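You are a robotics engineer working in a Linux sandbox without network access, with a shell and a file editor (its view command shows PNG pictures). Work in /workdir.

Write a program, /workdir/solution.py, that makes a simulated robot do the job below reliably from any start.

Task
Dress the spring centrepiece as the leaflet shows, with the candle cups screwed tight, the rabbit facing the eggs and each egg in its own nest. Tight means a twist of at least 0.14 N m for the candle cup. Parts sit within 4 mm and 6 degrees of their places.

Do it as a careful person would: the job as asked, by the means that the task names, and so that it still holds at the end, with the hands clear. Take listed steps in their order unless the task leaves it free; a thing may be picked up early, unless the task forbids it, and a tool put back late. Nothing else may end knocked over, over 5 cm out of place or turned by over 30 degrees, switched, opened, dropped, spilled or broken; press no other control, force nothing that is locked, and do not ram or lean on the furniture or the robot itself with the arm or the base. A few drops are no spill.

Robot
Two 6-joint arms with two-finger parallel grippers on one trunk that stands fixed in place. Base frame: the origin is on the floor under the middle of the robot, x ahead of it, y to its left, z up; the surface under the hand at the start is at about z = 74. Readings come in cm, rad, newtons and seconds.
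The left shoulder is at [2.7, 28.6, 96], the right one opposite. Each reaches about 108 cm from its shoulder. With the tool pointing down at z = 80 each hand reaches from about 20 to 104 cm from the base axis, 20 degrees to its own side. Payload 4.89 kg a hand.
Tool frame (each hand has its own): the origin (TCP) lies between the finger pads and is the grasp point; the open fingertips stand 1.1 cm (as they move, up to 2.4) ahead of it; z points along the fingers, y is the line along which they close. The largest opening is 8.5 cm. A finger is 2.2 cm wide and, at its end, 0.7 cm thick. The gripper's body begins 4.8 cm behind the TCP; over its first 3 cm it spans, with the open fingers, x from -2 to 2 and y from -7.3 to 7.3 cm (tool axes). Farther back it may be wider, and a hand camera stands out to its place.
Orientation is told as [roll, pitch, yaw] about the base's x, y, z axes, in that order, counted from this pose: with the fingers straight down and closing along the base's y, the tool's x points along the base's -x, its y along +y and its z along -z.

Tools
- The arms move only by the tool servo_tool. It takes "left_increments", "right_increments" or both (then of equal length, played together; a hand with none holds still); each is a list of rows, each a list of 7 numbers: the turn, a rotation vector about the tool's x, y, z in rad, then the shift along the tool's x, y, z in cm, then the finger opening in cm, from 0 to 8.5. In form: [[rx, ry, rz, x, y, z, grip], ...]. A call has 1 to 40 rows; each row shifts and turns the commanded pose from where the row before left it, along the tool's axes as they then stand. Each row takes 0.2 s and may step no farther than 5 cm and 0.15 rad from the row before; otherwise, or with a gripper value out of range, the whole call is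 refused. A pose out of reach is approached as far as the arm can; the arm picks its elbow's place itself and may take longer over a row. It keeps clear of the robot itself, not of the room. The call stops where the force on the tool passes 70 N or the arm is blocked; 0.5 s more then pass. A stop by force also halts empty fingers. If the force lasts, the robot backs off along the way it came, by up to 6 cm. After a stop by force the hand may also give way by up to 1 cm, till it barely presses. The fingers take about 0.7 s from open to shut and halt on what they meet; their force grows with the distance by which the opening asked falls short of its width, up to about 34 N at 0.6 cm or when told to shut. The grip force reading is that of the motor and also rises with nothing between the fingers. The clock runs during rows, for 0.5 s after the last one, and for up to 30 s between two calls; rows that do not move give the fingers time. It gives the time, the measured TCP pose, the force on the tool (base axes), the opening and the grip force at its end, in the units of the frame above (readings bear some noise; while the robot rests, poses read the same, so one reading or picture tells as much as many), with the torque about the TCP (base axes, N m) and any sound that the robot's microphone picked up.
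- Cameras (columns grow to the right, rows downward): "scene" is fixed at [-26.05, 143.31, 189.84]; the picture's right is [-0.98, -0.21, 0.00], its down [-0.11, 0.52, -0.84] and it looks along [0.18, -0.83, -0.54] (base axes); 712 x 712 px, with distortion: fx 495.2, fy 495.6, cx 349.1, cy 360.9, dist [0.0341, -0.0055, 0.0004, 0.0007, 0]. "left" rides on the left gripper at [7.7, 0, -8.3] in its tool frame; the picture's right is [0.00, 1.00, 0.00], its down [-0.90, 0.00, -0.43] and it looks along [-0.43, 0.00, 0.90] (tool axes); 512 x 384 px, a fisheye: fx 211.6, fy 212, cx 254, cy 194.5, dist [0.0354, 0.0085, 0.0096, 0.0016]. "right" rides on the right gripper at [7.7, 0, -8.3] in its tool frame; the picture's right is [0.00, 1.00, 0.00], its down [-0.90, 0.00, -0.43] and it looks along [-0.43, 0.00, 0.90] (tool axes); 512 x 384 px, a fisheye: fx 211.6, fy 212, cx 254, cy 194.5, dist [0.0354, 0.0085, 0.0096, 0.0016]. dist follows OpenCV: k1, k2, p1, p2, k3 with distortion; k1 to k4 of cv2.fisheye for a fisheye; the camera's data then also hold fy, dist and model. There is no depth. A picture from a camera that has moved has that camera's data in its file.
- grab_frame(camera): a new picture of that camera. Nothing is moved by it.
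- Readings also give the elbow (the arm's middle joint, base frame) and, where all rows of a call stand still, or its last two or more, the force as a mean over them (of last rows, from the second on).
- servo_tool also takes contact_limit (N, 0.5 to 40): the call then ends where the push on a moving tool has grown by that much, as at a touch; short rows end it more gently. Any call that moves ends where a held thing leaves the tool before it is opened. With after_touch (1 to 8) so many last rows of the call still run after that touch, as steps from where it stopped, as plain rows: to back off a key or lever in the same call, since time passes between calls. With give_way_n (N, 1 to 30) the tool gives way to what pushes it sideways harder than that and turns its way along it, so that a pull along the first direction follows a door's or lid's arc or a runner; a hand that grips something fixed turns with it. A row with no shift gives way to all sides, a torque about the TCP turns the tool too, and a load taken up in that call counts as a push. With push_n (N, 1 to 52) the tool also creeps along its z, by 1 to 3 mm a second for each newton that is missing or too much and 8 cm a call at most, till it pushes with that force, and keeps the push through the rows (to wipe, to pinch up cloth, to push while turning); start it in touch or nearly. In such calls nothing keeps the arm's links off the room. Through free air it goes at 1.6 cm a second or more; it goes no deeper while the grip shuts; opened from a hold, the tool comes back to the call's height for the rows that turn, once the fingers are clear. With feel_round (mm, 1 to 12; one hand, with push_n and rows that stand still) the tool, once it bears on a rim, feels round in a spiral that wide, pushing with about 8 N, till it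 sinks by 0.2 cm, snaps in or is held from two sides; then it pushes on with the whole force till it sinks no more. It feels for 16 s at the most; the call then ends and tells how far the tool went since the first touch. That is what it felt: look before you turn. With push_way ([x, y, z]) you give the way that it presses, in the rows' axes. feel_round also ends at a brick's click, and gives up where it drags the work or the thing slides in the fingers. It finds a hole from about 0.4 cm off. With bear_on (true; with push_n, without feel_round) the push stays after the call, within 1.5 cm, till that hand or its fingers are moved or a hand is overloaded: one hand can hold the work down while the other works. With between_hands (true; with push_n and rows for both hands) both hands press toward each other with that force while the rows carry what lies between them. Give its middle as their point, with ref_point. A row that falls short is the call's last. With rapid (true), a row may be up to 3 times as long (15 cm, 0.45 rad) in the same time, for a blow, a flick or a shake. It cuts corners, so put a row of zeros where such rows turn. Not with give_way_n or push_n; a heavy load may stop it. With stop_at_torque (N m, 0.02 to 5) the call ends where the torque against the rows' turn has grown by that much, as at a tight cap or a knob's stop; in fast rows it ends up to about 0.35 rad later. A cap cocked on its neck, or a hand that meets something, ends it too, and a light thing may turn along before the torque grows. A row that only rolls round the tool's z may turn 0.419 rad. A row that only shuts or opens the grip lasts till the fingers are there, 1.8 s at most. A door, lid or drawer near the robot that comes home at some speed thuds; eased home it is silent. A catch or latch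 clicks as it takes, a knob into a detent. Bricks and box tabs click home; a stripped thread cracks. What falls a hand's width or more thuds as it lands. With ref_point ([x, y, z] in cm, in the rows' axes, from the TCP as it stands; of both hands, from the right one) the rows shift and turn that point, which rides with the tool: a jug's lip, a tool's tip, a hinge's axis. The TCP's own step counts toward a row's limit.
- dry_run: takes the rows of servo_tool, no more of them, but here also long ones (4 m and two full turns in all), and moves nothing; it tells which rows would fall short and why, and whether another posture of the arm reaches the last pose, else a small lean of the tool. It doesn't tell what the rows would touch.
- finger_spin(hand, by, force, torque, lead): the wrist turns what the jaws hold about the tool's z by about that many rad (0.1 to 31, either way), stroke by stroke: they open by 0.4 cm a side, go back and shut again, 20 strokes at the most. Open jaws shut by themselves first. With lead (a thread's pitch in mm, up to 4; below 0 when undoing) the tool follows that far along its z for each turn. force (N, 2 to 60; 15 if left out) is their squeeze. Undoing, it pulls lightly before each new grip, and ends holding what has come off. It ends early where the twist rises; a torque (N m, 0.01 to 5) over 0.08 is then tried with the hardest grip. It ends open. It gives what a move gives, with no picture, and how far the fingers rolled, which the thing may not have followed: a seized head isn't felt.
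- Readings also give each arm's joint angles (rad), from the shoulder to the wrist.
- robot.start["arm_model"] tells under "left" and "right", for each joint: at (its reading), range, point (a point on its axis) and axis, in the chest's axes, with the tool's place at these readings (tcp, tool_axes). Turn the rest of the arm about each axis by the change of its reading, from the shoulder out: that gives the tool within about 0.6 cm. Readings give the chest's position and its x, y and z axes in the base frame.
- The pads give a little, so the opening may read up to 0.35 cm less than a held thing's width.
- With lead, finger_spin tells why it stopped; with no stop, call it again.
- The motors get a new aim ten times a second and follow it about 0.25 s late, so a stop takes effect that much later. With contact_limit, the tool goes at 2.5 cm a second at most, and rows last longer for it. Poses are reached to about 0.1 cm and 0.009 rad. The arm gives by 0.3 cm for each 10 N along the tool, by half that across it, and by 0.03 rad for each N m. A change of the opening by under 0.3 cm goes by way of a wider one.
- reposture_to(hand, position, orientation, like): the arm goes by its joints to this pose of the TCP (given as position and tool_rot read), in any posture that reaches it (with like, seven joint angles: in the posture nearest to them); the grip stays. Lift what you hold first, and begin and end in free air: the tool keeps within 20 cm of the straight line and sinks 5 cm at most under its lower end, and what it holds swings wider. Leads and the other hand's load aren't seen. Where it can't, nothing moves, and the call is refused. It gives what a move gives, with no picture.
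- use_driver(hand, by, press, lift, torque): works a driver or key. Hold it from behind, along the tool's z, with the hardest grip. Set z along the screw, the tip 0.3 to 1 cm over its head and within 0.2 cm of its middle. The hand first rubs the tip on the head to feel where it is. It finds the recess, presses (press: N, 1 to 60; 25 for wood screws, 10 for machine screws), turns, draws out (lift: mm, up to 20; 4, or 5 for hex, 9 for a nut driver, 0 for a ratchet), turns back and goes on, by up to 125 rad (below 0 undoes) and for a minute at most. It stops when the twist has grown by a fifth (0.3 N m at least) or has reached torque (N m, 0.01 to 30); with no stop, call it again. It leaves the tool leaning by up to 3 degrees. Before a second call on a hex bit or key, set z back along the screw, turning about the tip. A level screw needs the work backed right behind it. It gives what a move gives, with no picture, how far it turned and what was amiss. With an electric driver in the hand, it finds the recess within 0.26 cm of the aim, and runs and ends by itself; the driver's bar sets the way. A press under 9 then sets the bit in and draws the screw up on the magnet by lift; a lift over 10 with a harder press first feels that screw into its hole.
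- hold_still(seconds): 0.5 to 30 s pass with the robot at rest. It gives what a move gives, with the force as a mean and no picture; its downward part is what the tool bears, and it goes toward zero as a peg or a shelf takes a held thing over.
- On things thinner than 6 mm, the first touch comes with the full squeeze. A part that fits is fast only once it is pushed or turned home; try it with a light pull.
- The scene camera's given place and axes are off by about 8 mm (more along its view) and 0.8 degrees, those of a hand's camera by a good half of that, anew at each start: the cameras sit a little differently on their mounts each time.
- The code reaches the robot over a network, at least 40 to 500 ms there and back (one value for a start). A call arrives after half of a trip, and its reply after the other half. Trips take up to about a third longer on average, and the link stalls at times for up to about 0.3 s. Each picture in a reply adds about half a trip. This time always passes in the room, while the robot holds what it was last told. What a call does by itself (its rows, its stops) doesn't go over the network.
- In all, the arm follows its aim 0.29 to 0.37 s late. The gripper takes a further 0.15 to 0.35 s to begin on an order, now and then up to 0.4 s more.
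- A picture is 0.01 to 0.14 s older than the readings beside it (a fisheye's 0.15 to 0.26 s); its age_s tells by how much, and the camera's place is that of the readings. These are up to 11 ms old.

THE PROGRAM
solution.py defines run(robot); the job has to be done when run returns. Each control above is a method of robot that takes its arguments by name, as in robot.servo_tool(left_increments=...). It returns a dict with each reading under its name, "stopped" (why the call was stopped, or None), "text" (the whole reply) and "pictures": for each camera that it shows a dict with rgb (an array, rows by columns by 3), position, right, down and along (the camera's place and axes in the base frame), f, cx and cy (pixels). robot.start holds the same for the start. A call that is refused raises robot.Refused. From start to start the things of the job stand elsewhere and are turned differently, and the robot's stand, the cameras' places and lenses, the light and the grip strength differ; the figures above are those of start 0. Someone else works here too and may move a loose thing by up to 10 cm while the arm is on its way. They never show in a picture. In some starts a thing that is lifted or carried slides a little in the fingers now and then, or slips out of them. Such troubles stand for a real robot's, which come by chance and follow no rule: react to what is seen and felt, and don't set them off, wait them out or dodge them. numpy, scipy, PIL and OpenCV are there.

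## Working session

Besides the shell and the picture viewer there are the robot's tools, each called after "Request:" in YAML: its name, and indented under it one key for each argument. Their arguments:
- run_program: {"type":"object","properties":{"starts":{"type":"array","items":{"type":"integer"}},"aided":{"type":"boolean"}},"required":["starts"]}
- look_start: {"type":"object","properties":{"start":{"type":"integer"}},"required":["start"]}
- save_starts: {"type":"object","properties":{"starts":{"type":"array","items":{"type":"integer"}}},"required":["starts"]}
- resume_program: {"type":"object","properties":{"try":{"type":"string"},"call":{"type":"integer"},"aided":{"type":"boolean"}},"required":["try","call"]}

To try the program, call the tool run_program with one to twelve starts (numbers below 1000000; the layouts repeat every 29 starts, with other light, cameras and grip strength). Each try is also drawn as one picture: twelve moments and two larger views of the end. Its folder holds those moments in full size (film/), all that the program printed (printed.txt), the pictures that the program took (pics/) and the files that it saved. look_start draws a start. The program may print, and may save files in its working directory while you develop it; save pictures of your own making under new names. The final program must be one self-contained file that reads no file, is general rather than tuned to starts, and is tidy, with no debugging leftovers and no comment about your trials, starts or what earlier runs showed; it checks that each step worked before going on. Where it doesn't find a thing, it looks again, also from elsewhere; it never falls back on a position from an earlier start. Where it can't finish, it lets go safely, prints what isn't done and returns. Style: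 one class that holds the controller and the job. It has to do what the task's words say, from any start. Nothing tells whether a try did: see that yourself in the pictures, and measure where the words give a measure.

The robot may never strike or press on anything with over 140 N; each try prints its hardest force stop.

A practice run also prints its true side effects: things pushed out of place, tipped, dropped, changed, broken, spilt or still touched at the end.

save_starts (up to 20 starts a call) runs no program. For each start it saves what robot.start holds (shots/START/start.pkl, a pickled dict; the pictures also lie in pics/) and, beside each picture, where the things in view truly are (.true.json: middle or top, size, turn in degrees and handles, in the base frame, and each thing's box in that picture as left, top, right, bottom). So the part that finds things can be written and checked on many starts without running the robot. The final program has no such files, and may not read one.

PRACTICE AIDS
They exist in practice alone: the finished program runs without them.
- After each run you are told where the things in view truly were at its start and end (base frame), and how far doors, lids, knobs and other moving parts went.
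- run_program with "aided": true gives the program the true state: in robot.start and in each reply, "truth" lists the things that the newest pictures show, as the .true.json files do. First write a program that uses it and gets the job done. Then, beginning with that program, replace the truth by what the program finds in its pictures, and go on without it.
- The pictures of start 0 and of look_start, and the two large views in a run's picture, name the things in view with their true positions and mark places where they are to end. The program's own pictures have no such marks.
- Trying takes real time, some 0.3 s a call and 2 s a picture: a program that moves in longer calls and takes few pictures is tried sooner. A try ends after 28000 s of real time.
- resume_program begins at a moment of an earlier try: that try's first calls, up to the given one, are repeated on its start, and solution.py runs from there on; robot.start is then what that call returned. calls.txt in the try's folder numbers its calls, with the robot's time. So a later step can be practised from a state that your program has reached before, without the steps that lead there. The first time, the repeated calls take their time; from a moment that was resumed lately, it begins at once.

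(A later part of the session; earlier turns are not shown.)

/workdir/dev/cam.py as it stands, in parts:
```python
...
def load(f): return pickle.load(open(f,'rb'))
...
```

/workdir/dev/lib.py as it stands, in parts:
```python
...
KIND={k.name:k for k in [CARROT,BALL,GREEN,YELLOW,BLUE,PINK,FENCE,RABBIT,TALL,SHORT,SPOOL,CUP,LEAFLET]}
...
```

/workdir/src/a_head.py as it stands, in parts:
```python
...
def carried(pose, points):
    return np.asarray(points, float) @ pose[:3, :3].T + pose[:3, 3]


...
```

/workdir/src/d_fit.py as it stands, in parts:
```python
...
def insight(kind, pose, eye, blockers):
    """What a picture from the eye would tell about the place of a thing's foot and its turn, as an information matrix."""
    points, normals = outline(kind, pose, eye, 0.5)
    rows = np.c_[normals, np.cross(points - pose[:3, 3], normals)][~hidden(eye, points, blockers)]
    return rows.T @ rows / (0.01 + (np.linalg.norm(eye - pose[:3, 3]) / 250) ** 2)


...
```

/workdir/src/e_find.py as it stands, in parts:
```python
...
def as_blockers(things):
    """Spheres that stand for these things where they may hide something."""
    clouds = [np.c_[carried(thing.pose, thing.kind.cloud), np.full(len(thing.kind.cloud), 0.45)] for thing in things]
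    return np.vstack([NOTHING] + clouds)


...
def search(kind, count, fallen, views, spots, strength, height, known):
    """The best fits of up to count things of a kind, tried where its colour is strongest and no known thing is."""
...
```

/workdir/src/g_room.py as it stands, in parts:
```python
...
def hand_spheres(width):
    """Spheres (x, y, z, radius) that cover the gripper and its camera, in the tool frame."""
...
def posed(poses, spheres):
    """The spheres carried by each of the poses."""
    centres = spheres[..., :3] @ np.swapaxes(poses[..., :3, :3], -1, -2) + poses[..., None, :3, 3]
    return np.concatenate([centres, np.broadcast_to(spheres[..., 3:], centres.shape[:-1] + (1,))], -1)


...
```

```bash
cd /workdir && ls runs | tail -15; ls runs/024_start119 runs/024_start119/pics | head -20; for s in 119 108; do echo == $s; grep -n -A30 "PLAN boxwood" runs/024_start$s/log.txt | awk '/boxwood/{p=1} /egg/{p=0} p' | cut -c1-260 | head -70; done
```

```text
023_start69
023_start70
023_start71
024_start108
024_start109
024_start110
024_start111
024_start112
024_start113
024_start114
024_start115
024_start117
024_start119
024_start120
024_start126
runs/024_start119:
calls.txt
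film.png
log.txt
printed.txt
records.pkl
sheet0.jpg
sheet1.jpg
sheet2.jpg
solution.py
== 119
69:[245 766] PLAN boxwood ball [ 51.69 -58.44  75.42] lean 88 right  [ 3.49 14.9   1.  ] cost 3.7 tilt 43 45 room 1.0 1.4 cpu 107
70-[248 776]   near 0.74 [-0.03 -0.01  0.07] [-0.2 -0.9 -0.3] 
71-[251 785]   width 3.52 3.52
72-[258 803]   held 0.63/1.0 [-0.21 -0.06  0.05] [-0. -0. -0.] bed [0. 0.] 
73-[259 810]   lower True [0.1  0.08 0.07] [0.5, -0.4, 0.7]
74-[264 815]   inspect boxwood ball True 0.63/1.3 [0.33 0.07 0.03] [-0.8  2.7  0. ]
75:[264 815] PLAN boxwood ball [ 71.07 -48.02  77.06] lean 104 right  [  3.49 -14.9    1.  ] cost 4.7 tilt 59 45 room 1.0 1.4 cpu 113
76-[267 827]   near 0.72 [0.01 0.02 0.26] [-3.1 -0.3  0.6] 
77-[270 837]   width 3.53 3.53
78-[275 848]   held 0.70/1.0 [-0.2   0.12  0.01] [-0. -0.  0.] bed [0. 0.] 
79-[276 855]   lower True [ 0.03 -0.04  0.05] [-0.2, -0.6, 0.7]
80-[281 860]   inspect boxwood ball True 0.70/1.0 [-0.09  0.07  0.03] [-0.4 -0.8 -0. ]
81:[281 860] PLAN boxwood ball [ 65.52 -60.16  75.36] lean 87 right  [-6.6 14.9  1. ] cost 3.6 tilt 32 55 room 1.2 1.8 cpu 117
82-[284 872]   near 0.80 [-0.04  0.01 -0.03] [-2.4 -0.3 -0.8] 
83-[287 881]   width 3.51 3.51
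84-[292 894]   held 0.64/1.2 [-0.04  0.04 -0.02] [-0.7  1.1 -0. ] bed [0. 0.] 
85-[293 900]   lower FAILED [0.01 0.01 1.61] [0.2, 0.5, -0.1]
86-[297 903]   held 0.64/1.2 [ 0.05  0.01 -0.  ] [-0.5  1.2  0. ] bed [0. 0.] 
87-[298 910]   lower True [0.01 0.   0.09] [0.0, 0.3, -0.6]
88-[303 915]   inspect boxwood ball True 0.66/1.6 [0.   0.06 0.07] [ 0.1 -0.3  0. ]
89:[303 915] PLAN boxwood ball [ 92.66 -47.23  75.09] lean 86 right  [ -6.6 -14.9   1. ] cost 4.0 tilt 41 45 room 1.5 1.6 cpu 122
90-[306 924]   near 0.81 [-0.13 -0.04  0.22] [-2.2  3.4 -0.6] 
91-[309 933]   width 3.57 3.57
92-[314 946]   held 0.62/1.4 [-0.   -0.06  0.02] [-0.  0. -0.] bed [-0.03  0.01] 
93-[315 952]   lower FAILED [0.04 0.09 1.87] [-0.3, 1.1, 1.0]
94-[319 955]   held 0.67/1.3 [0.05 0.02 0.06] [-1.8  0.2  0. ] bed [-0.   -0.01] 
95-[321 978]    servo_tool right {'push_n': 8, 'feel_round': 3.0} None [2.7, 0.1, 7.4] 3.57  [ 65.34 -32.3   83.58] 
96-[321 978]   lower FAILED [-0.04 -0.2   1.86] [2.7, 0.1, 7.4]
97-[325 982]   held 0.58/1.3 [-0.04 -0.02  0.  ] [-0.7  1.   0. ] bed [ 0. -0.] 
98-[327 1006]    servo_tool right {'push_n': 8, 'feel_round': 3.5} None [2.6, 0.8, 5.4] 3.57  [ 65.35 -32.08  83.43] 
99-[327 1006]   lower FAILED [-0.05  0.04  1.73] [2.6, 0.8, 5.4]
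100-[331 1009]   held 0.67/1.3 [0.03 0.08 0.01] [-1.8  1.   0. ] bed [ 0.02 -0.  ] 
101-[333 1032]    servo_tool right {'push_n': 8, 'feel_round': 4.0} None [3.3, -1.1, 6.9] 3.5  [ 65.5  -32.6   83.18] 
102-[333 1032]   lower FAILED [ 0.21 -0.41  1.52] [3.3, -1.1, 6.9]
103-[337 1035]   held 0.63/1.3 [-0.01  0.03  0.07] [ 2.6 -0.3 -0. ] bed [-0.01 -0.  ] 
104-[339 1058]    servo_tool right {'push_n': 8, 'feel_round': 4.5} stopped in row 4 (right hand): it sank and bears again, or is held from two sides; the commanded pose is now the measured one [0.0, -0.3, 0.3] 3.47  [ 65.97 -31.73  82.49] 
105-[340 1059]    servo_tool right {'push_n': 8, 'give_way_n': 2} None [-0.9, 2.7, 8.3] 3.47  [ 66.   -31.67  82.4 ] 
106-[340 1059]   lower True [0.44 0.58 0.76] [-0.9, 2.7, 8.3]
107-[345 1065]   inspect boxwood ball FAILED 0.31/1.8 [-0.08  0.1   0.37] [ 0.1 -0.7  0. ]
108-[355 1086]   inspect boxwood ball FAILED 0.16/2.5 [-0.03  0.05  0.3 ] [-0.1  0.   0. ]
109-[355 1086]   lose boxwood ball [ 65.86 -30.5   75.72]
110-[355 1086] TROUBLE fill RuntimeError("the boxwood ball doesn't sit right")
111-[366 1105] SEARCH boxwood ball [ 65.85 -30.51  76.97] (array([ 65.97, -25.51,  77.62]), 136)
112:[366 1105] PLAN boxwood ball [ 64.11 -21.97  81.82] lean 136 right RELAY [-21.34  -2.44   1.85] cost 10.0 tilt 48 0 room 1.3 2.0 cpu 143
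113-[369 1123]   near 0.72 [-0.   -0.02 -0.1 ] [0.7 0.2 0.2] 
114-[372 1132]   width 0.75 0.75
115-[378 1146]   held 0.67/0.6 [ 0.15 -0.06 -0.13] [-0.5  1.  -1.2] bed [0. 0.] 
116-[379 1151]   lower True [ 0.02  0.05 -0.09] [-0.3, -1.2, 1.1]
117:[384 1156] PLAN boxwood ball [ 52.38 -17.11  75.77] lean 90 right  [ -6.6 -14.9   1. ] cost 3.4 tilt 45 45 room 1.2 2.0 cpu 146
118-[387 1164]   near 0.73 [-0.04  0.02  0.07] [ 0.7 -1.1  0.4] 
119-[390 1174]   width 3.52 3.52
120-[395 1184]   held 0.66/1.1 [-0.01  0.04  0.02] [-1.1  0.8  0. ] bed [-0.01  0.01] 
121-[396 1191]   lower True [-0.03  0.02  0.07] [0.6, -0.5, 0.8]
122-[401 1196]   inspect boxwood ball True 0.64/1.6 [-0.02  0.05  0.03] [-0.2  0.5 -0. ]
== 108
75:[256 748] PLAN boxwood ball [ 55.82 -41.66  75.54] lean 88 right  [ 3.49 14.9   1.  ] cost 3.4 tilt 43 45 room 1.3 1.4 cpu 103
76-[259 756]   near 0.79 [-0.   -0.02  0.15] [-0.7 -1.5 -0.3] 
77-[262 765]   width 3.51 3.51
78-[268 780]   held 0.75/1.0 [-0.13 -0.02  0.01] [-1.2  0.8 -0. ] bed [-0.  0.] 
79-[269 785]   lower FAILED [0.09 0.03 1.66] [-0.1, 0.1, 0.3]
80-[273 788]   held 0.72/1.0 [-0.03 -0.01  0.01] [-0.  0. -0.] bed [-0.  0.] 
81-[274 794]   lower True [-0.09 -0.04  0.09] [1.4, 0.0, 1.0]
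82-[279 798]   inspect boxwood ball True 0.67/1.3 [-0.08  0.02  0.08] [ 0.2 -1.5  0. ]
83:[279 798] PLAN boxwood ball [ 73.97 -50.71  75.45] lean 88 right  [  3.49 -14.9    1.  ] cost 3.8 tilt 43 45 room 1.1 1.4 cpu 110
84-[282 808]   near 0.71 [-0.49 -0.15  0.27] [-0.6  2.7  2.6] 
85-[285 816]   width 3.55 3.55
86-[290 828]   held 0.69/1.0 [ 0.09 -0.02 -0.16] [ 4.2 -2.4  0. ] bed [-0.  0.] 
87-[291 832]   lower FAILED [-0.04 -0.    2.27] [0.5, 0.5, 1.1]
88-[295 834]   held 0.70/1.0 [ 0.01 -0.02 -0.03] [-0.  0.  0.] bed [-0.  0.] 
89-[297 856]    servo_tool right {'push_n': 8, 'feel_round': 3.0} None [0.7, -3.3, 8.7] 3.55  [ 77.01 -19.83  84.08] 
90-[297 856]   lower FAILED [-0.16  0.24  2.15] [0.7, -3.3, 8.7]
91-[301 859]   held 0.73/1.0 [0.04 0.03 0.06] [ 1.8 -1.6 -0. ] bed [-0.  0.] 
92-[303 881]    servo_tool right {'push_n': 8, 'feel_round': 3.5} None [-2.6, 0.6, 8.1] 3.55  [ 77.32 -20.    83.97] 
93-[303 881]   lower FAILED [0.15 0.07 2.1 ] [-2.6, 0.6, 8.1]
94-[307 884]   held 0.73/0.9 [-0.03  0.03  0.2 ] [-2.3 -1.   0. ] bed [-0.  0.] 
95-[309 900]    servo_tool right {'push_n': 8, 'feel_round': 4.0} stopped in row 4 (right hand): it sank and bears again, or is held from two sides; the commanded pose is now the measured one [-0.5, -0.1, 0.9] 3.55  [ 77.55 -19.64  82.17] 
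96-[310 901]    servo_tool right {'push_n': 8, 'give_way_n': 2} None [-0.9, -1.4, 8.9] 3.55  [ 77.53 -19.62  82.15] 
97-[310 901]   lower True [0.42 0.45 0.47] [-0.9, -1.4, 8.9]
98-[315 906]   inspect boxwood ball True 0.70/1.8 [ 0.08  0.21 -0.16] [-0.2  0.8  0. ]
99:[315 906] PLAN boxwood ball [ 83.21 -37.43  75.88] lean 92 right RELAY [ -4.5  -38.08   1.85] cost 6.1 tilt 2 0 room 2.0 2.0 cpu 119
100-[319 919]   near 0.80 [ 0.02  0.04 -0.17] [-3.3  1.5 -0.1] 
101-[322 927]   width 3.57 3.57
102-[327 937]   held 0.78/1.3 [-0.04  0.05  0.14] [-3.4 -1.9  0.8] bed [-0.  0.] 
103-[328 942]   lower True [-0.   -0.07 -0.06] [0.7, -1.0, -0.2]
104:[333 947] PLAN boxwood ball [ 71.13 -43.17  75.81] lean 94 right  [-6.6 14.9  1. ] cost 4.5 tilt 39 55 room 1.2 2.0 cpu 123
105-[336 954]   near 0.55 [ 0.22  0.26 -0.13] [1.4 0.3 3.9] 
106-[339 962]   width 3.45 3.45
107-[345 982]   held 0.67/1.2 [-0.27 -0.03 -0.13] [-0.8 -4.2  0. ] bed [-0.  0.] 
108-[346 987]   lower FAILED [ 0.12 -0.02  1.7 ] [0.1, 0.0, 0.4]
109-[350 990]   held 0.68/1.2 [-0.05 -0.01 -0.05] [ 0.  0. -0.] bed [-0.  0.] 
110-[351 996]   lower True [-0.02  0.03  0.09] [0.7, -0.2, 1.1]
111-[356 1001]   inspect boxwood ball True 0.61/1.6 [0.   0.   0.02] [ 0.8 -1.   0. ]
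112:[356 1001] PLAN boxwood ball [ 81.4  -44.55  75.06] lean 84 right  [ -6.6 -14.9   1. ] cost 5.1 tilt 14 70 room 1.6 1.5 cpu 128
113-[360 1014]   near 0.80 [0.01 0.01 0.08] [-1.4  4.4 -1.1] 
114-[363 1022]   width 3.52 3.52
115-[368 1035]   held 0.67/1.0 [ 0.04 -0.15  0.24] [ 0.  0. -0.] bed [0.   0.01] 
116-[370 1042]    servo_tool right {'push_n': 8, 'give_way_n': 2} None [-1.4, -2.1, 7.7] 3.52  [ 68.17 -21.56  81.12] 
117-[370 1042]   lower True [0.08 0.   0.32] [-1.4, -2.1, 7.7]
118-[375 1047]   inspect boxwood ball True 0.68/1.6 [ 0.02 -0.05  0.07] [ 0.7 -0.2  0. ]ls: cannot access 'runs/024_start119/pics': No such file or directory
```

```bash
cd /workdir && cat src/g_room.py | sed -n 1,201p
```

```text
# ---------------------------------------------------------------- room to move

def solid(pose, low, high):
    """A box between two corners, in the axes of a pose."""
    low, high = np.array(low, float), np.array(high, float)
    return Record(inverse=inv(pose @ frame((low + high) / 2)), half=(high - low) / 2)


def furniture(table):
    """The table and what stands round it: the wall, a cabinet with a lamp, a second table and the robot's stand."""
    (front, right, top), (back, left, _) = table
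    return [solid(np.eye(4), low, high) for low, high in [
        ([front, -200, 0], [200, left, top]), ([back - 1, -200, 0], [200, 200, 200]),
        ([front + 13, left, 0], [200, 200, top + 13]), ([front + 13, left + 11, 0], [200, 200, 200]),
        ([front, -200, 0], [200, right - 25, top + 25]), ([-50, -60, 0], [17, 60, 83]), ([-50, -6, 0], [4, 6, 200])]]


def racks(things, height):
    """The blocks in which the carrots and the fences wait."""
    boxes = []
    for kind, low, high in ((CARROT, [-10, -8.2, 0], [10, 2.2, 2.5]), (FENCE, [-7.5, -6.2, 0], [7.5, 6.2, 2.6])):
        row = np.array([thing.pose[:2, 3] for thing in things if thing.kind is kind and lean(thing.pose) < 0.15])
        if len(row) > 1:
            along = row[row[:, 0].argmax()] - row[row[:, 0].argmin()]
            boxes.append(solid(frame([*row.mean(0), height], yawed(np.arctan2(along[1], along[0]))), low, high))
    return boxes


def hand_spheres(width):
    """Spheres (x, y, z, radius) that cover the gripper and its camera, in the tool frame."""
    tip, y = fingertip(width), width / 2
    finger = [(x, y + radius, tip - back, radius) for back, radius, across in (
        (0.33, 0.35, (-0.78, 0, 0.78)), (1.0, 0.55, (-0.6, 0.6)), (1.8, 0.7, (-0.5, 0.5)), (2.7, 0.7, (-0.5, 0.5)),
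        (3.6, 0.8, (-0.45, 0.45)), (4.6, 1.15, (-0.5, 0.5))) for x in across]
    finger += [(0, y + 1 + k * (4.5 - y), tip - 4.6 - k * (3.6 + tip), 1.3 + 0.8 * k) for k in (0.35, 0.7, 1)]
    body = [(0, y, -7.1, 2.4) for y in (-2, 0, 2)] + [(0, 0, z, 4.0) for z in (-12, -15.5, -19)]
    camera = [(8.3, 0, -10, 2.8), (5, 0, -11, 2.1), (-4.3, 0, -10, 2.4)]
    return np.vstack([finger, np.multiply(finger, [1, -1, 1, 1]), body, camera])


def posed(poses, spheres):
    """The spheres carried by each of the poses."""
    centres = spheres[..., :3] @ np.swapaxes(poses[..., :3, :3], -1, -2) + poses[..., None, :3, 3]
    return np.concatenate([centres, np.broadcast_to(spheres[..., 3:], centres.shape[:-1] + (1,))], -1)


def arm_spheres(arm, poses, spheres):
    """The same, together with spheres for the wrist, the forearm and the upper arm."""
    joints = posture(arm, poses).joints
    radii = np.broadcast_to(np.c_[[6, 6.5, 7.8, 6.5, 6, 6, 6, 6, 8, 6.5, 6.5]], joints[..., :1].shape)
    return np.concatenate([posed(poses, spheres), np.concatenate([joints, radii], -1)], -2)


def to_solid(box, points):
    out = np.abs(carried(box.inverse, points)) - box.half
    x, y, z = np.moveaxis(out, -1, 0)
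    return np.sqrt(np.square(np.maximum(out, 0)) @ np.ones(3)) + np.minimum(np.maximum(np.maximum(x, y), z), 0)


def room(scene, spheres, favour=1.0, enough=4.0):
    """The least gap between each set of spheres and the scene; gaps to solids count favour times."""
    points, radii = spheres[..., :3].reshape(-1, 3), spheres[..., 3].ravel()
    least = np.full(len(points), enough)
    for group in (radii < 1.5, radii >= 1.5):
        if group.any():
            near, size = points[group], radii[group]
            gaps = scene.tree.query(near, distance_upper_bound=size.max() + enough)[0] - size
            centre = (near.min(0) + near.max(0)) / 2
            for box in scene.solids:
                if to_solid(box, centre) < np.linalg.norm(near.max(0) - centre) + size.max() + enough:
                    gaps = np.minimum(gaps, favour * (to_solid(box, near) - size))
            least[group] = np.minimum(gaps, enough)
    return least.reshape(spheres.shape[:-1]).min(-1)


def apart(spheres, others):
    """The least gap between each set of spheres and all of the others."""
    others = others.reshape(-1, 4)
    distance = cdist(spheres.reshape(-1, 4)[:, :3], others[:, :3]) - others[:, 3]
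    return (distance.min(1).reshape(spheres.shape[:-1]) - spheres[..., 3]).min(-1)


def backed(tool, by):
    return tool @ frame([0, 0, -by])


def within_reach(arm, pose):
    """The pose, drawn toward the arm's root if it lies too far out."""
    while posture(arm, pose).span > arm.upper + arm.fore - 1.5:
        pose = shifted(pose, 0.5 * unit((arm.root - pose[:3, 3]) * [1, 1, 0.2]))
    return pose


def find_route(arm, scene, spheres, start, end, lowest, others):
    """The corners of the lowest way up, across and down that keeps well clear of the scene and of other spheres."""
    best, most = None, 0.3
    for lift, bow in sorted(itertools.product(np.arange(0, 36, 1.5), (0, 9, 18)), key=lambda way: way[0] + 0.5 * way[1]):
        level = max(min(start[2, 3], end[2, 3]), lowest) + lift
        corners = [within_reach(arm, shifted(pose, UP * (level - pose[2, 3]))) if level > pose[2, 3] else pose
                   for pose in (start, end)]
        if bow:
            line = between(arm, *corners)
            corners.insert(1, shifted(line[len(line) // 2], [-bow, 0, 0]))
        across = np.array(corners[:1] + [pose for a, b in zip(corners, corners[1:]) for pose in between(arm, a, b, 1.8)])
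        if posture(arm, across[1:]).fine.all():
            least = room(scene, arm_spheres(arm, across, spheres)).min()
            if len(others):
                whole = np.array([*between(arm, start, corners[0]), *across, *between(arm, corners[-1], end)])
                least = min(least, apart(arm_spheres(arm, whole, spheres), others).min())
            if least > most:
                best, most = corners + [end], least
            if least >= 3.0:
                break
    return best


def aligned(kind, pose, goal):
    """Of the poses that look like the goal, the one nearest to the pose."""
    if kind.turns == 24:
        return frame(goal[:3, 3], turn(swing(pose[:3, 2], goal[:3, 2])) @ pose[:3, :3])
    alike = [goal @ frame([0, 0, 0], yawed(2 * np.pi * k / kind.turns)) for k in range(kind.turns)]
    return max(alike, key=lambda other: np.trace(other[:3, :3].T @ pose[:3, :3]))


def is_alike(kind, pose, other):
    """Whether a thing would look much the same at both poses."""
    return gap(pose, other) < 6 and twist(pose, aligned(kind, pose, other)) < 0.5


def rate_grasps(arms, scene, kind, pose, holds):
    """For each hand and way to hold a thing at this pose: the best tool pose, its cost and the room round it."""
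    alike = np.array([pose @ frame([0, 0, 0], yawed(2 * np.pi * k / kind.turns)) for k in range(kind.turns)])
    numbers = np.repeat(np.arange(len(holds)), len(alike))
    tools = np.concatenate([alike @ hold.tool for hold in holds])
    numbers, tools = numbers[tools[:, 2, 2] < -0.3], tools[tools[:, 2, 2] < -0.3]
    ways = np.stack([tools, backed(tools, 2.5), shifted(tools, 3 * UP), backed(tools, 7), shifted(tools, 6 * UP)], 1)
    costs = {}
    for hand, arm in arms.items():
        stance = posture(arm, ways)
        good, gaps = stance.fine.all(1), np.zeros(len(tools))
        gaps[good] = room(scene, arm_spheres(arm, tools[good], NOTHING))
        strain = 0.008 * stance.span[:, 0] + 0.04 * np.maximum(stance.span.max(1) - 76, 0) ** 2 + 0.08 * stance.roll[:, 0] ** 2
        tilt = np.arccos(np.minimum(-tools[:, 2, 2], 1))
        costs[hand] = np.where(gaps > 0.8, strain + 2 * tilt ** 2 + 0.4 * (4 - gaps) ** 2, np.inf)
    gaps = np.where(np.min(list(costs.values()), 0) < np.inf, 2.0, -1.0)
    spheres = np.array([hand_spheres(hold.opening) for hold in holds])[numbers]
    for stage in range(4):
        good = gaps > -0.5
        gaps[good] = np.minimum(gaps[good], room(scene, posed(ways[good, stage], spheres[good]), 3.0, 2.0))
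    tightness = np.where(gaps > -0.5, 2 * np.maximum(1.4 - gaps, 0) ** 2 + 25 * np.maximum(0.3 - gaps, 0), np.inf)
    rated = {}
    for hand, number in itertools.product(arms, np.unique(numbers)):
        cost = np.where(numbers == number, costs[hand] + tightness + holds[number].cost, np.inf)
        if cost.min() < np.inf:
            rated[hand, number] = Record(tool=tools[cost.argmin()], cost=cost.min(), room=gaps[cost.argmin()])
    return rated


def match_grasps(picks, puts):
    """The cheapest grasp that serves both to pick a thing up and to put it down."""
    plans = [Record(hand=key[0], number=key[1], pick=picks[key], put=puts[key], cost=picks[key].cost + puts[key].cost)
             for key in picks if key in puts]
    return min(plans, key=lambda plan: plan.cost, default=Record(cost=np.inf))


def onward_cost(kind, picks, puts):
    """What it takes to get a thing on from a resting place: in one go, or by standing it up first."""
    righting = [grasp.cost + 7 for (_, number), grasp in picks.items() if kind.holds[number].tool[2, 2] < -0.45]
    return min([match_grasps(picks, puts).cost, 16] + righting)


def find_meeting(arms, scene, held, height):
    """Where a hand best offers the fence that it took up flat, and the other hand's hold on it; None if nowhere."""
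    giver, taker, best = held.hand, OTHER[held.hand], None
    for x, yaw, face in itertools.product((50, 58), (0, 0.4, -0.4), (np.pi / 2, -np.pi / 2)):
        pose = frame([x, 0, height + 15], yawed(yaw) @ turn([SIDE[giver] * np.pi / 4, 0, 0]) @ yawed(face))
        offer = pose @ inv(held.pose)
        giving = arm_spheres(arms[giver], offer, hand_spheres(held.width + 2))
        for hold, half in itertools.product(FENCE.holds, (0, np.pi)):
            grasp = frame([0, 0, 0], yawed(half)) @ hold.tool
            ways = np.array([backed(pose @ grasp, by) for by in (0, 2, 4, 7)])
            stances = posture(arms[giver], offer), posture(arms[taker], ways)
            if max(offer[2, 2], ways[0, 2, 2]) < -0.4 and all(stance.fine.all() for stance in stances):
                taking = arm_spheres(arms[taker], ways, hand_spheres(hold.opening))
                spare = min(apart(taking, giving).min(), room(scene, taking).min() - 2, room(scene, giving) - 2)
                cost = 12 * grasp[2, 2] - 3 * min(spare, 1.5) + 0.05 * sum(np.max(stance.roll ** 2) for stance in stances)
                if spare > 0.3 and (best is None or cost < best.cost):
                    best = Record(offer=offer, hold=hold, grasp=grasp, cost=cost)
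    return best


def outlooks(mount, point, rises, distances):
    """Tool poses all round a point with the camera aimed at it."""
    poses = []
    for yaw, rise, distance in itertools.product(np.arange(24) * np.pi / 12, rises, distances):
        tool = pointing([0, 0, 0], yaw, rise - np.arcsin(mount[2, 2]))
        camera = tool @ mount
        poses.append(shifted(tool, point - distance * camera[:3, 2] - camera[:3, 3]))
    return np.array(poses)
```

View /workdir/runs/024_start119/sheet1.jpg

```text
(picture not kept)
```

```bash
cd /workdir && cat > dev/t_ball.py <<'E'
import re,glob,sys,collections
import numpy as np
rows=[]
for f in sorted(glob.glob('runs/0[12][0-9]_start*/log.txt')):
    run=int(f[5:8])
    if run<15: continue
    cur=None
    for l in open(f):
        if 'PLAN' in l:
            cur=None
            if 'boxwood' in l and 'RELAY' not in l:
                m=re.search(r'lean (\d+) (\w+)\s+\[(.*?)\] cost (\S+) tilt (\d+) (\d+)',l)
                cur=dict(f=f,hand=m[2],place=tuple(round(float(x),1) for x in m[3].split()[:2]),tilt=int(m[6]),fails=0,ok=False,w=None,h=[]);rows.append(cur)
        elif cur:
            if 'width' in l: cur['w']=float(l.split()[-1])
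            if 'lower FAILED' in l: cur['fails']+=1; cur['h'].append(float(re.search(r'FAILED \[(.*?)\]',l)[1].split()[2]))
            if 'lower True' in l: cur['ok']=True; cur['end']=re.search(r'True \[(.*?)\]',l)[1]
            if 'inspect' in l and 'ins' not in cur: cur['ins']=l.split('ball')[1].strip()
d=collections.defaultdict(list)
for r in rows:
    if r['ok'] or r['fails']: d[r['place'],r['tilt'],r['w']>2].append(r['fails'])
for k in sorted(d): print(k,len(d[k]),collections.Counter(d[k]))
for r in rows:
    if r['fails']>=2: print(r)
E
python dev/t_ball.py
```

```text
Traceback (most recent call last):
  File "/workdir/dev/t_ball.py", line 18, in <module>
    if 'inspect' in l and 'ins' not in cur: cur['ins']=l.split('ball')[1].strip()
                                                       ~~~~~~~~~~~~~~~^^^
IndexError: list index out of range
```

```bash
cd /workdir && sed -i "s/if 'inspect' in l and 'ins' not in cur/if 'inspect boxwood' in l and 'ins' not in cur/" dev/t_ball.py && python dev/t_ball.py | cut -c1-330
```

```text
((-6.6, -14.9), 0, True) 2 Counter({1: 2})
((-6.6, -14.9), 20, True) 1 Counter({0: 1})
((-6.6, -14.9), 45, True) 20 Counter({0: 12, 1: 7, 4: 1})
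((-6.6, -14.9), 55, True) 9 Counter({1: 6, 0: 2, 6: 1})
((-6.6, -14.9), 70, True) 21 Counter({0: 11, 1: 9, 4: 1})
((-6.6, 14.9), 0, True) 2 Counter({0: 1, 1: 1})
((-6.6, 14.9), 35, True) 1 Counter({1: 1})
((-6.6, 14.9), 45, True) 19 Counter({1: 10, 0: 9})
((-6.6, 14.9), 55, True) 18 Counter({0: 10, 1: 7, 2: 1})
((-6.6, 14.9), 70, True) 13 Counter({1: 9, 0: 3, 6: 1})
((3.5, -14.9), 0, True) 2 Counter({0: 2})
((3.5, -14.9), 35, True) 1 Counter({1: 1})
((3.5, -14.9), 45, True) 44 Counter({1: 26, 0: 15, 6: 2, 3: 1})
((3.5, -14.9), 55, True) 10 Counter({0: 5, 1: 4, 6: 1})
((3.5, -14.9), 70, True) 1 Counter({0: 1})
((3.5, 14.9), 0, True) 6 Counter({0: 4, 1: 2})
((3.5, 14.9), 20, True) 1 Counter({1: 1})
((3.5, 14.9), 35, True) 5 Counter({1: 2, 6: 2, 0: 1})
((3.5, 14.9), 45, True) 45 Counter({1: 27, 0: 16, 5: 1, 6: 1})
{'f': 'runs/016_start5/log.txt', 'hand': 'right', 'place': (-6.6, 14.9), 'tilt': 55, 'fails': 2, 'ok': True, 'w': 3.56, 'h': [1.83, 1.78], 'end': '0.6  0.32 0.07', 'ins': 'FAILED 0.65/1.6 [0.31 0.25 0.09] [-2.2  2.6  0. ]'}
{'f': 'runs/017_start14/log.txt', 'hand': 'right', 'place': (3.5, -14.9), 'tilt': 45, 'fails': 6, 'ok': True, 'w': 3.65, 'h': [2.33, 2.4, 2.35, 2.34, 2.38, 2.41], 'end': ' 0.1  -0.09 -0.08'}
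{'f': 'runs/017_start14/log.txt', 'hand': 'right', 'place': (3.5, -14.9), 'tilt': 55, 'fails': 6, 'ok': True, 'w': 3.53, 'h': [2.13, 2.34, 2.38, 2.34, 2.44, 2.45], 'end': ' 0.03 -0.01 -0.17'}
{'f': 'runs/017_start14/log.txt', 'hand': 'right', 'place': (3.5, -14.9), 'tilt': 45, 'fails': 6, 'ok': True, 'w': 3.43, 'h': [2.02, 2.28, 2.32, 2.31, 2.36, 2.33], 'end': ' 0.11 -0.06 -0.18'}
{'f': 'runs/017_start17/log.txt', 'hand': 'right', 'place': (-6.6, 14.9), 'tilt': 70, 'fails': 6, 'ok': True, 'w': 3.81, 'h': [1.79, 2.63, 2.87, 2.71, 2.89, 1.73], 'end': ' 0.06  0.02 -0.17'}
{'f': 'runs/020_start22/log.txt', 'hand': 'right', 'place': (-6.6, -14.9), 'tilt': 70, 'fails': 4, 'ok': True, 'w': 3.72, 'h': [2.3, 1.93, 1.74, 1.82], 'end': ' 0.3  -0.45  0.05', 'ins': 'True 0.67/1.6 [-0.03 -0.01  0.03] [0.2 0.1 0. ]'}
{'f': 'runs/024_start108/log.txt', 'hand': 'right', 'place': (3.5, -14.9), 'tilt': 45, 'fails': 3, 'ok': True, 'w': 3.55, 'h': [2.27, 2.15, 2.1], 'end': '0.42 0.45 0.47', 'ins': 'True 0.70/1.8 [ 0.08  0.21 -0.16] [-0.2  0.8  0. ]'}
{'f': 'runs/024_start115/log.txt', 'hand': 'right', 'place': (3.5, 14.9), 'tilt': 35, 'fails': 6, 'ok': True, 'w': 3.56, 'h': [5.32, 5.32, 5.35, 5.31, 5.32, 5.34], 'end': '-0.06 -0.02  0.11'}
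{'f': 'runs/024_start115/log.txt', 'hand': 'right', 'place': (3.5, 14.9), 'tilt': 45, 'fails': 5, 'ok': True, 'w': 3.51, 'h': [5.36, 5.34, 5.18, 4.72, 4.78], 'end': ' 0.11 -0.21 -0.22'}
{'f': 'runs/024_start115/log.txt', 'hand': 'right', 'place': (3.5, 14.9), 'tilt': 35, 'fails': 6, 'ok': True, 'w': 3.45, 'h': [5.25, 5.26, 5.25, 5.27, 5.27, 5.31], 'end': '0.28 0.06 0.15'}
{'f': 'runs/024_start115/log.txt', 'hand': 'right', 'place': (3.5, 14.9), 'tilt': 45, 'fails': 6, 'ok': True, 'w': 3.44, 'h': [5.26, 5.3, 5.26, 5.27, 5.26, 5.23], 'end': ' 0.2  -0.04 -0.15'}
{'f': 'runs/024_start115/log.txt', 'hand': 'left', 'place': (-6.6, -14.9), 'tilt': 55, 'fails': 6, 'ok': True, 'w': 3.48, 'h': [1.72, 1.7, 1.61, 1.55, 1.65, 1.65], 'end': '0.04 0.07 0.17'}
{'f': 'runs/024_start119/log.txt', 'hand': 'right', 'place': (-6.6, -14.9), 'tilt': 45, 'fails': 4, 'ok': True, 'w': 3.57, 'h': [1.87, 1.86, 1.73, 1.52], 'end': '0.44 0.58 0.76', 'ins': 'FAILED 0.31/1.8 [-0.08  0.1   0.37] [ 0.1 -0.7  0. ]'}
```

```bash
cd /workdir && cat > dev/t_doubt.py <<'E'
# doubt about the foot at each first 'held' look, against whether the first lowering failed
exec(open('/workdir/dev/lib.py').read())
import re,collections
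out=[]
for f in sorted(glob.glob('runs/0[12][0-9]_start*/log.txt')):
    run=int(f[5:8])
    if run<16 or not os.path.exists(f[:-7]+'records.pkl'): continue
    rec={r['n']:r for r in pickle.load(open(f[:-7]+'records.pkl','rb'))}
    cur=None
    for l in open(f):
        if 'PLAN' in l:
            cur=None
            if 'RELAY' not in l: cur=dict(f=f[5:-8],name=re.search(r'PLAN (.*?) \[',l)[1],fails=0,ok=False,n=None)
        elif cur:
            if ' held ' in l and not cur['fails']: cur['n']=int(l[1:].split()[0]); cur['score']=float(l.split('held')[1].split('/')[0])
            if 'lower' in l and not cur['fails'] and not cur['ok']: out.append(cur)
            if 'lower FAILED' in l: cur['fails']+=1
            if 'lower True' in l: cur['ok']=True
            if ' lower' in l and 'doubt' not in cur:
                n=cur['n']; a,b=rec[n-1],rec[n]; k=KIND[cur['name']]
                ts=[Record(kind=KIND[x],pose=p) for x,p in a['things']]
                _,_,h,t=min((np.linalg.norm(carried(t.pose,k.core)-T[:3,3]),id(t),h,t) for t in ts if t.kind is k for h,(T,w) in a['grippers'].items())
                T,w=a['grippers'][h]
                bl=np.vstack([as_blockers([x for x in ts if x is not t]),posed(T,hand_spheres(w))])
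                I=np.diag([2.0]*3+[40.0]*3)+sum(insight(k,t.pose,r['pose'][:3,3],bl) for r in (a,b))
                d=np.diag(inv(I)); cur['doubt']=np.sqrt(d@[1,1,1,4,4,0]); cur['xy']=np.sqrt(d[:2].sum())
pickle.dump(out,open('dev/cache/doubt.pkl','wb'))
for name in sorted({o['name'] for o in out}):
    o=[x for x in out if x['name']==name]; xy=np.array([x['xy'] for x in o]); fl=np.array([x['fails'] for x in o])
    q=np.percentile(xy,[0,25,50,75,90,96,100]); print(name,len(o),np.round(q*100,1),[ '%.2f'%fl[(xy>=a)&(xy<=b)].mean() for a,b in zip(q,q[1:])])
for x in out:
    if x['fails']>=2: print(x)
E
python dev/t_doubt.py
```

```text
Traceback (most recent call last):
  File "/workdir/dev/t_doubt.py", line 15, in <module>
    if ' held ' in l and not cur['fails']: cur['n']=int(l[1:].split()[0]); cur['score']=float(l.split('held')[1].split('/')[0])
                                                                                        ~~~~~^^^^^^^^^^^^^^^^^^^^^^^^^^^^^^^^^^
ValueError: could not convert string to float: ' thing left the tool; the commanded pose is now the measured one [0.2, 0.6, 0.0] 0.0  [67.65 18.19 92.5 ] \n'
```

```bash
cd /workdir && sed -i "s/if ' held ' in l and not/if re.search(r'\]   held \\\\d',l) and not/" dev/t_doubt.py && time python dev/t_doubt.py
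```

```text
blue egg 52 [13.6 14.4 14.9 15.1 15.3 15.8 16.9] ['0.00', '0.00', '0.00', '0.00', '0.00', '0.00']
boxwood ball 213 [ 7.1  7.7  8.3 10.  18.8 21.  30.2] ['0.70', '0.83', '0.52', '1.06', '1.15', '2.11']
candle cup 102 [4.1 4.6 5.4 5.5 5.6 5.6 5.7] ['0.58', '0.56', '0.64', '0.80', '0.67', '0.80']
carrot 202 [ 8.6  9.3  9.5  9.6 10.  10.2 13.2] ['0.00', '0.00', '0.00', '0.10', '0.00', '0.33']
fence 159 [ 5.7  7.5  8.5  8.9  9.3  9.6 11.9] ['0.75', '0.85', '0.47', '0.33', '0.89', '0.43']
green egg 53 [13.4 14.  14.3 14.8 15.  15.5 16.1] ['0.00', '0.00', '0.00', '0.00', '0.00', '0.00']
pink egg 51 [13.6 14.2 14.5 14.8 15.  15.2 17.1] ['0.00', '0.00', '0.00', '0.00', '0.00', '0.00']
rabbit 53 [5.2 5.4 5.4 5.5 5.6 5.9 7.1] ['0.57', '0.36', '0.43', '0.38', '0.00', '0.33']
short candle 48 [6.  6.2 6.2 6.3 6.5 6.6 6.8] ['0.58', '0.33', '0.50', '0.29', '0.33', '0.00']
tall candle 50 [ 5.2  5.5  5.6  5.7  5.8  6.3 10.8] ['0.08', '0.25', '0.33', '0.12', '0.00', '0.50']
yellow egg 51 [13.9 14.8 15.  15.3 15.8 16.6 16.8] ['0.00', '0.00', '0.00', '0.00', '0.00', '0.00']
{'f': '016_start5', 'name': 'boxwood ball', 'fails': 2, 'ok': True, 'n': 321, 'score': 0.57, 'doubt': np.float64(0.19721882726363607), 'xy': np.float64(0.1781521774213182)}
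{'f': '017_start14', 'name': 'boxwood ball', 'fails': 6, 'ok': True, 'n': 311, 'score': 0.69, 'doubt': np.float64(0.24611408644220525), 'xy': np.float64(0.22047720230300452)}
{'f': '017_start14', 'name': 'boxwood ball', 'fails': 6, 'ok': True, 'n': 370, 'score': 0.71, 'doubt': np.float64(0.2125009964410582), 'xy': np.float64(0.19315637494673127)}
{'f': '017_start14', 'name': 'boxwood ball', 'fails': 6, 'ok': True, 'n': 431, 'score': 0.77, 'doubt': np.float64(0.3355355163087216), 'xy': np.float64(0.3020653934243337)}
{'f': '017_start17', 'name': 'fence', 'fails': 2, 'ok': True, 'n': 122, 'score': 0.81, 'doubt': np.float64(0.09678419390617486), 'xy': np.float64(0.08137838282839745)}
{'f': '017_start17', 'name': 'boxwood ball', 'fails': 6, 'ok': True, 'n': 353, 'score': 0.55, 'doubt': np.float64(0.09005876058514814), 'xy': np.float64(0.07679317766555997)}
{'f': '020_start22', 'name': 'boxwood ball', 'fails': 4, 'ok': True, 'n': 372, 'score': 0.57, 'doubt': np.float64(0.12671834388659214), 'xy': np.float64(0.11197623587180636)}
{'f': '020_start24', 'name': 'fence', 'fails': 6, 'ok': False, 'n': 121, 'score': 0.82, 'doubt': np.float64(0.0827498955744745), 'xy': np.float64(0.06801807022636773)}
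{'f': '020_start24', 'name': 'fence', 'fails': 6, 'ok': True, 'n': 162, 'score': 0.84, 'doubt': np.float64(0.08022124794794164), 'xy': np.float64(0.06467947598901005)}
{'f': '021_start27', 'name': 'carrot', 'fails': 3, 'ok': True, 'n': 321, 'score': 0.65, 'doubt': np.float64(0.1161578547069616), 'xy': np.float64(0.09750479692591642)}
{'f': '021_start27', 'name': 'carrot', 'fails': 2, 'ok': True, 'n': 367, 'score': 0.47, 'doubt': np.float64(0.14802157177811145), 'xy': np.float64(0.10757691160267581)}
{'f': '021_start39', 'name': 'fence', 'fails': 11, 'ok': False, 'n': 899, 'score': 0.8, 'doubt': np.float64(0.0993955070976535), 'xy': np.float64(0.07951241224472486)}
{'f': '021_start39', 'name': 'fence', 'fails': 5, 'ok': True, 'n': 1163, 'score': 0.45, 'doubt': np.float64(0.06934014516189142), 'xy': np.float64(0.0572625484237981)}
{'f': '024_start108', 'name': 'boxwood ball', 'fails': 3, 'ok': True, 'n': 290, 'score': 0.69, 'doubt': np.float64(0.24833067862525662), 'xy': np.float64(0.22076001769936948)}
{'f': '024_start115', 'name': 'boxwood ball', 'fails': 6, 'ok': True, 'n': 337, 'score': 0.64, 'doubt': np.float64(0.09432183256711006), 'xy': np.float64(0.07822703548987926)}
{'f': '024_start115', 'name': 'boxwood ball', 'fails': 5, 'ok': True, 'n': 384, 'score': 0.62, 'doubt': np.float64(0.08715863988011788), 'xy': np.float64(0.07330804343891639)}
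{'f': '024_start115', 'name': 'boxwood ball', 'fails': 6, 'ok': True, 'n': 456, 'score': 0.69, 'doubt': np.float64(0.09815445367823292), 'xy': np.float64(0.07921019753060148)}
{'f': '024_start115', 'name': 'boxwood ball', 'fails': 6, 'ok': True, 'n': 503, 'score': 0.65, 'doubt': np.float64(0.09575423880251797), 'xy': np.float64(0.07925828730491408)}
{'f': '024_start115', 'name': 'boxwood ball', 'fails': 6, 'ok': True, 'n': 765, 'score': 0.6, 'doubt': np.float64(0.19826630962776337), 'xy': np.float64(0.17858241174148773)}
{'f': '024_start119', 'name': 'boxwood ball', 'fails': 4, 'ok': True, 'n': 314, 'score': 0.62, 'doubt': np.float64(0.22494559963588373), 'xy': np.float64(0.20581860188154497)}
real	0m3.238s
user	0m6.141s
sys	0m0.092s
```

```bash
cd /workdir && grep -H "lower True" runs/01[5-9]_start*/log.txt runs/02*_start*/log.txt | python -c "
import sys,re
for l in sys.stdin:
    z=float(re.search(r'True \[(.*?)\]',l)[1].split()[2])
    if z<-0.4: print(l.strip())
"; sed -n '/PLAN boxwood/,$p' runs/024_start115/log.txt | head -24 | cut -c1-220; grep -n "fence" runs/024_start115/log.txt | head; sed -n '/PLAN fence/,/PLAN rabbit/p' runs/024_start115/log.txt | cut -c1-220
```

```text
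runs/020_start24/log.txt:[486 1366]   lower True [-0.02  0.06 -0.69] [-1.0, -0.2, 0.2]
runs/024_start115/log.txt:[155 519]   lower True [ 0.07  0.01 -0.66] [-0.1, 0.6, -0.1]
runs/024_start115/log.txt:[188 593]   lower True [-0.06 -0.08 -0.63] [0.5, 0.5, -0.4]
[280 805] PLAN boxwood ball [ 76.31 -44.26  74.71] lean 57 right  [ 3.49 14.9   1.  ] cost 2.3 tilt 38 20 room 1.6 1.5 cpu 140
[283 814]   near 0.61 [-0.05 -0.07  0.31] [ 0.7 -1.8  2.1] 
[286 822]   width 3.56 3.56
[292 836]   held 0.50/1.0 [-0.18 -0.1   0.3 ] [ 2.8 -3.  -0. ] bed [-0. -0.] 
[293 842]   lower FAILED [-0.05  0.04  1.65] [0.2, 1.8, 2.0]
[297 845]   held 0.51/1.0 [-0.04 -0.02  0.03] [ 1.2 -4.4  0. ] bed [-0.01 -0.01] 
[299 856]    servo_tool right {'push_n': 8, 'feel_round': 3.0} stopped in row 4 (right hand): it sank and bears again, or is held from two sides; the commanded pose is now the measured one [0.8, -0.1, 0.1] 3.54  [76.32  
[300 858]    servo_tool right {'push_n': 8, 'give_way_n': 2} None [-0.8, -1.1, 6.0] 3.54  [76.4   4.17 81.92] 
[300 858]   lower True [ 1.24 -0.1   0.41] [-0.8, -1.1, 6.0]
[305 863]   inspect boxwood ball FAILED 0.35/1.6 [-0.03 -0.19 -0.07] [1.4 0.4 0. ]
[315 878]   inspect boxwood ball FAILED 0.33/2.4 [-0.03  0.04 -0.06] [ 0.9 -0.8 -0. ]
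[315 878]   lose boxwood ball [77.54  3.93 75.41]
[315 878] TROUBLE fill RuntimeError("the boxwood ball doesn't sit right")
[325 891] SEARCH boxwood ball [76.62  4.17 77.  ] (array([76.58,  4.02, 78.66]), 134)
[325 891] PLAN boxwood ball [ 44.7  -34.06  75.66] lean 89 right  [ 3.49 14.9   1.  ] cost 5.9 tilt 54 35 room 0.6 1.0 cpu 181
[328 929]   near 0.68 [0.   0.01 0.02] [-0.  -0.   0.1] 
[331 938]   width 3.56 3.56
[337 956]   held 0.64/1.2 [-0.04 -0.    0.1 ] [-1.   0.7 -0. ] bed [0. 0.] 
[338 958]   lower FAILED [0.   0.05 5.32] [0.0, 1.0, 2.9]
[342 960]   held 0.65/1.1 [ 0.06  0.03 -0.01] [-0.5  2.5  0. ] bed [0. 0.] 
[343 963]   lower FAILED [-0.16 -0.11  5.32] [-0.2, 0.0, 1.5]
[347 965]   held 0.64/1.1 [-0.06 -0.05  0.02] [ 0.7 -2.   0. ] bed [0. 0.] 
[348 968]   lower FAILED [ 0.25 -0.05  5.35] [0.5, 0.2, 2.1]
[352 970]   held 0.65/1.1 [ 0.02  0.04 -0.01] [-0.7  1.2  0. ] bed [0. 0.] 
20:[102 392] PLAN fence [66.57 17.16 75.  ] lean 1 right  [  7.88 -11.     1.2 ] cost 1.4 tilt 1 0 room 1.9 1.5 cpu 58
27:[125 442]   inspect fence True 0.73/1.7 [-0.09  0.02  0.06] [ 1.   1.9 -0.1]
28:[125 442] PLAN fence [72.13 16.94 75.  ] lean 0 right  [7.88 0.   1.2 ] cost 1.6 tilt 15 15 room 1.9 2.0 cpu 63
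33:[142 482] TROUBLE fill RuntimeError('the fence has slid too far in the fingers')
37:[157 522] PLAN fence [77.59 16.72 75.  ] lean 1 left  [7.88 0.   1.2 ] cost 1.9 tilt 15 15 room 2.0 2.0 cpu 83
42:[176 564]   inspect fence True 0.79/1.8 [0.03 0.03 0.05] [ 0.2  1.1 -0.8]
43:[176 564] PLAN fence [72.17 16.35 74.34] lean 0 left  [ 7.88 11.    1.2 ] cost 1.4 tilt 0 0 room 2.0 1.5 cpu 87
48:[193 598]   inspect fence True 0.82/1.7 [ 0.   -0.    0.07] [-0.3  2.1  0.2]
311:[971 2428]   inspect fence True 0.72/2.3 [-0.02 -0.02  0.16] [-0.4  0.7 -0.7]
312:[971 2428]   inspect fence True 0.81/2.8 [-0.05 -0.04  0.13] [ 0.1  1.4 -0. ]
[102 392] PLAN fence [66.57 17.16 75.  ] lean 1 right  [  7.88 -11.     1.2 ] cost 1.4 tilt 1 0 room 1.9 1.5 cpu 58
[106 402]   near 0.90 [0.01 0.04 0.  ] [ 0.1 -0.2  0.2] 
[109 410]   width 0.8 0.8
[114 424]   held 0.80/1.0 [-0.01 -0.06 -0.07] [-1.1 -0.  -0.4] bed [-0.01 -0.  ] 
[115 428]   lower FAILED [ 0.02 -0.09  1.25] [-0.1, -1.5, -0.7]
[119 431]   held 0.78/1.0 [ 0.01 -0.01 -0.03] [-0. -0. -0.] bed [-0.01 -0.01] 
[120 437]   lower True [ 0.04 -0.08 -0.05] [0.2, 0.2, 0.8]
[125 442]   inspect fence True 0.73/1.7 [-0.09  0.02  0.06] [ 1.   1.9 -0.1]
[125 442] PLAN fence [72.13 16.94 75.  ] lean 0 right  [7.88 0.   1.2 ] cost 1.6 tilt 15 15 room 1.9 2.0 cpu 63
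[129 453]   near 0.63 [ 0.02 -0.59 -0.  ] [-0.1  0.  -0.1] 
[132 461]   width 0.79 0.79
[137 472]   held 0.46/1.3 [-0.03 -0.07 -1.13] [-3.4  0.1  0.2] bed [0.02 0.  ] 
[142 482]   held 0.44/1.6 [-0.07 -1.26 -1.62] [-33.4   1.    0.3] bed [-0.02  0.01] 
[142 482] TROUBLE fill RuntimeError('the fence has slid too far in the fingers')
[148 498]   held 0.48/1.5 [0.04 1.53 1.43] [36.3 -0.5 -0.2] bed [-0.02 -0.03] 
[154 510]   held 0.45/1.5 [0.03 0.   0.11] [-0. -0. -0.] bed [-0.01  0.02] 
[155 519]   lower True [ 0.07  0.01 -0.66] [-0.1, 0.6, -0.1]
[157 522] PLAN fence [77.59 16.72 75.  ] lean 1 left  [7.88 0.   1.2 ] cost 1.9 tilt 15 15 room 2.0 2.0 cpu 83
[161 532]   near 0.90 [ 0.01 -0.    0.  ] [-0.4 -0.1 -0.1] 
[164 540]   width 0.79 0.79
[170 553]   held 0.74/1.3 [ 0.06  0.19 -0.15] [ 0.  0. -0.] bed [ 0.03 -0.  ] 
[171 559]   lower True [ 0.09  0.1  -0.12] [0.4, 0.4, 0.7]
[176 564]   inspect fence True 0.79/1.8 [0.03 0.03 0.05] [ 0.2  1.1 -0.8]
[176 564] PLAN fence [72.17 16.35 74.34] lean 0 left  [ 7.88 11.    1.2 ] cost 1.4 tilt 0 0 room 2.0 1.5 cpu 87
[179 569]   near 0.48 [ 0.02 -0.06 -0.06] [4.8 2.8 0.1] 
[182 577]   width 0.77 0.77
[187 585]   held 0.41/1.1 [ 0.07  0.14 -0.17] [-3.1  0.2  0.1] bed [-0.01 -0.  ] 
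[188 593]   lower True [-0.06 -0.08 -0.63] [0.5, 0.5, -0.4]
[193 598]   inspect fence True 0.82/1.7 [ 0.   -0.    0.07] [-0.3  2.1  0.2]
[193 598] PLAN rabbit [53.85 34.8  74.  ] lean 0 left  [2.18 0.   2.03] cost 1.3 tilt 0 0 room 2.0 2.0 cpu 93
```

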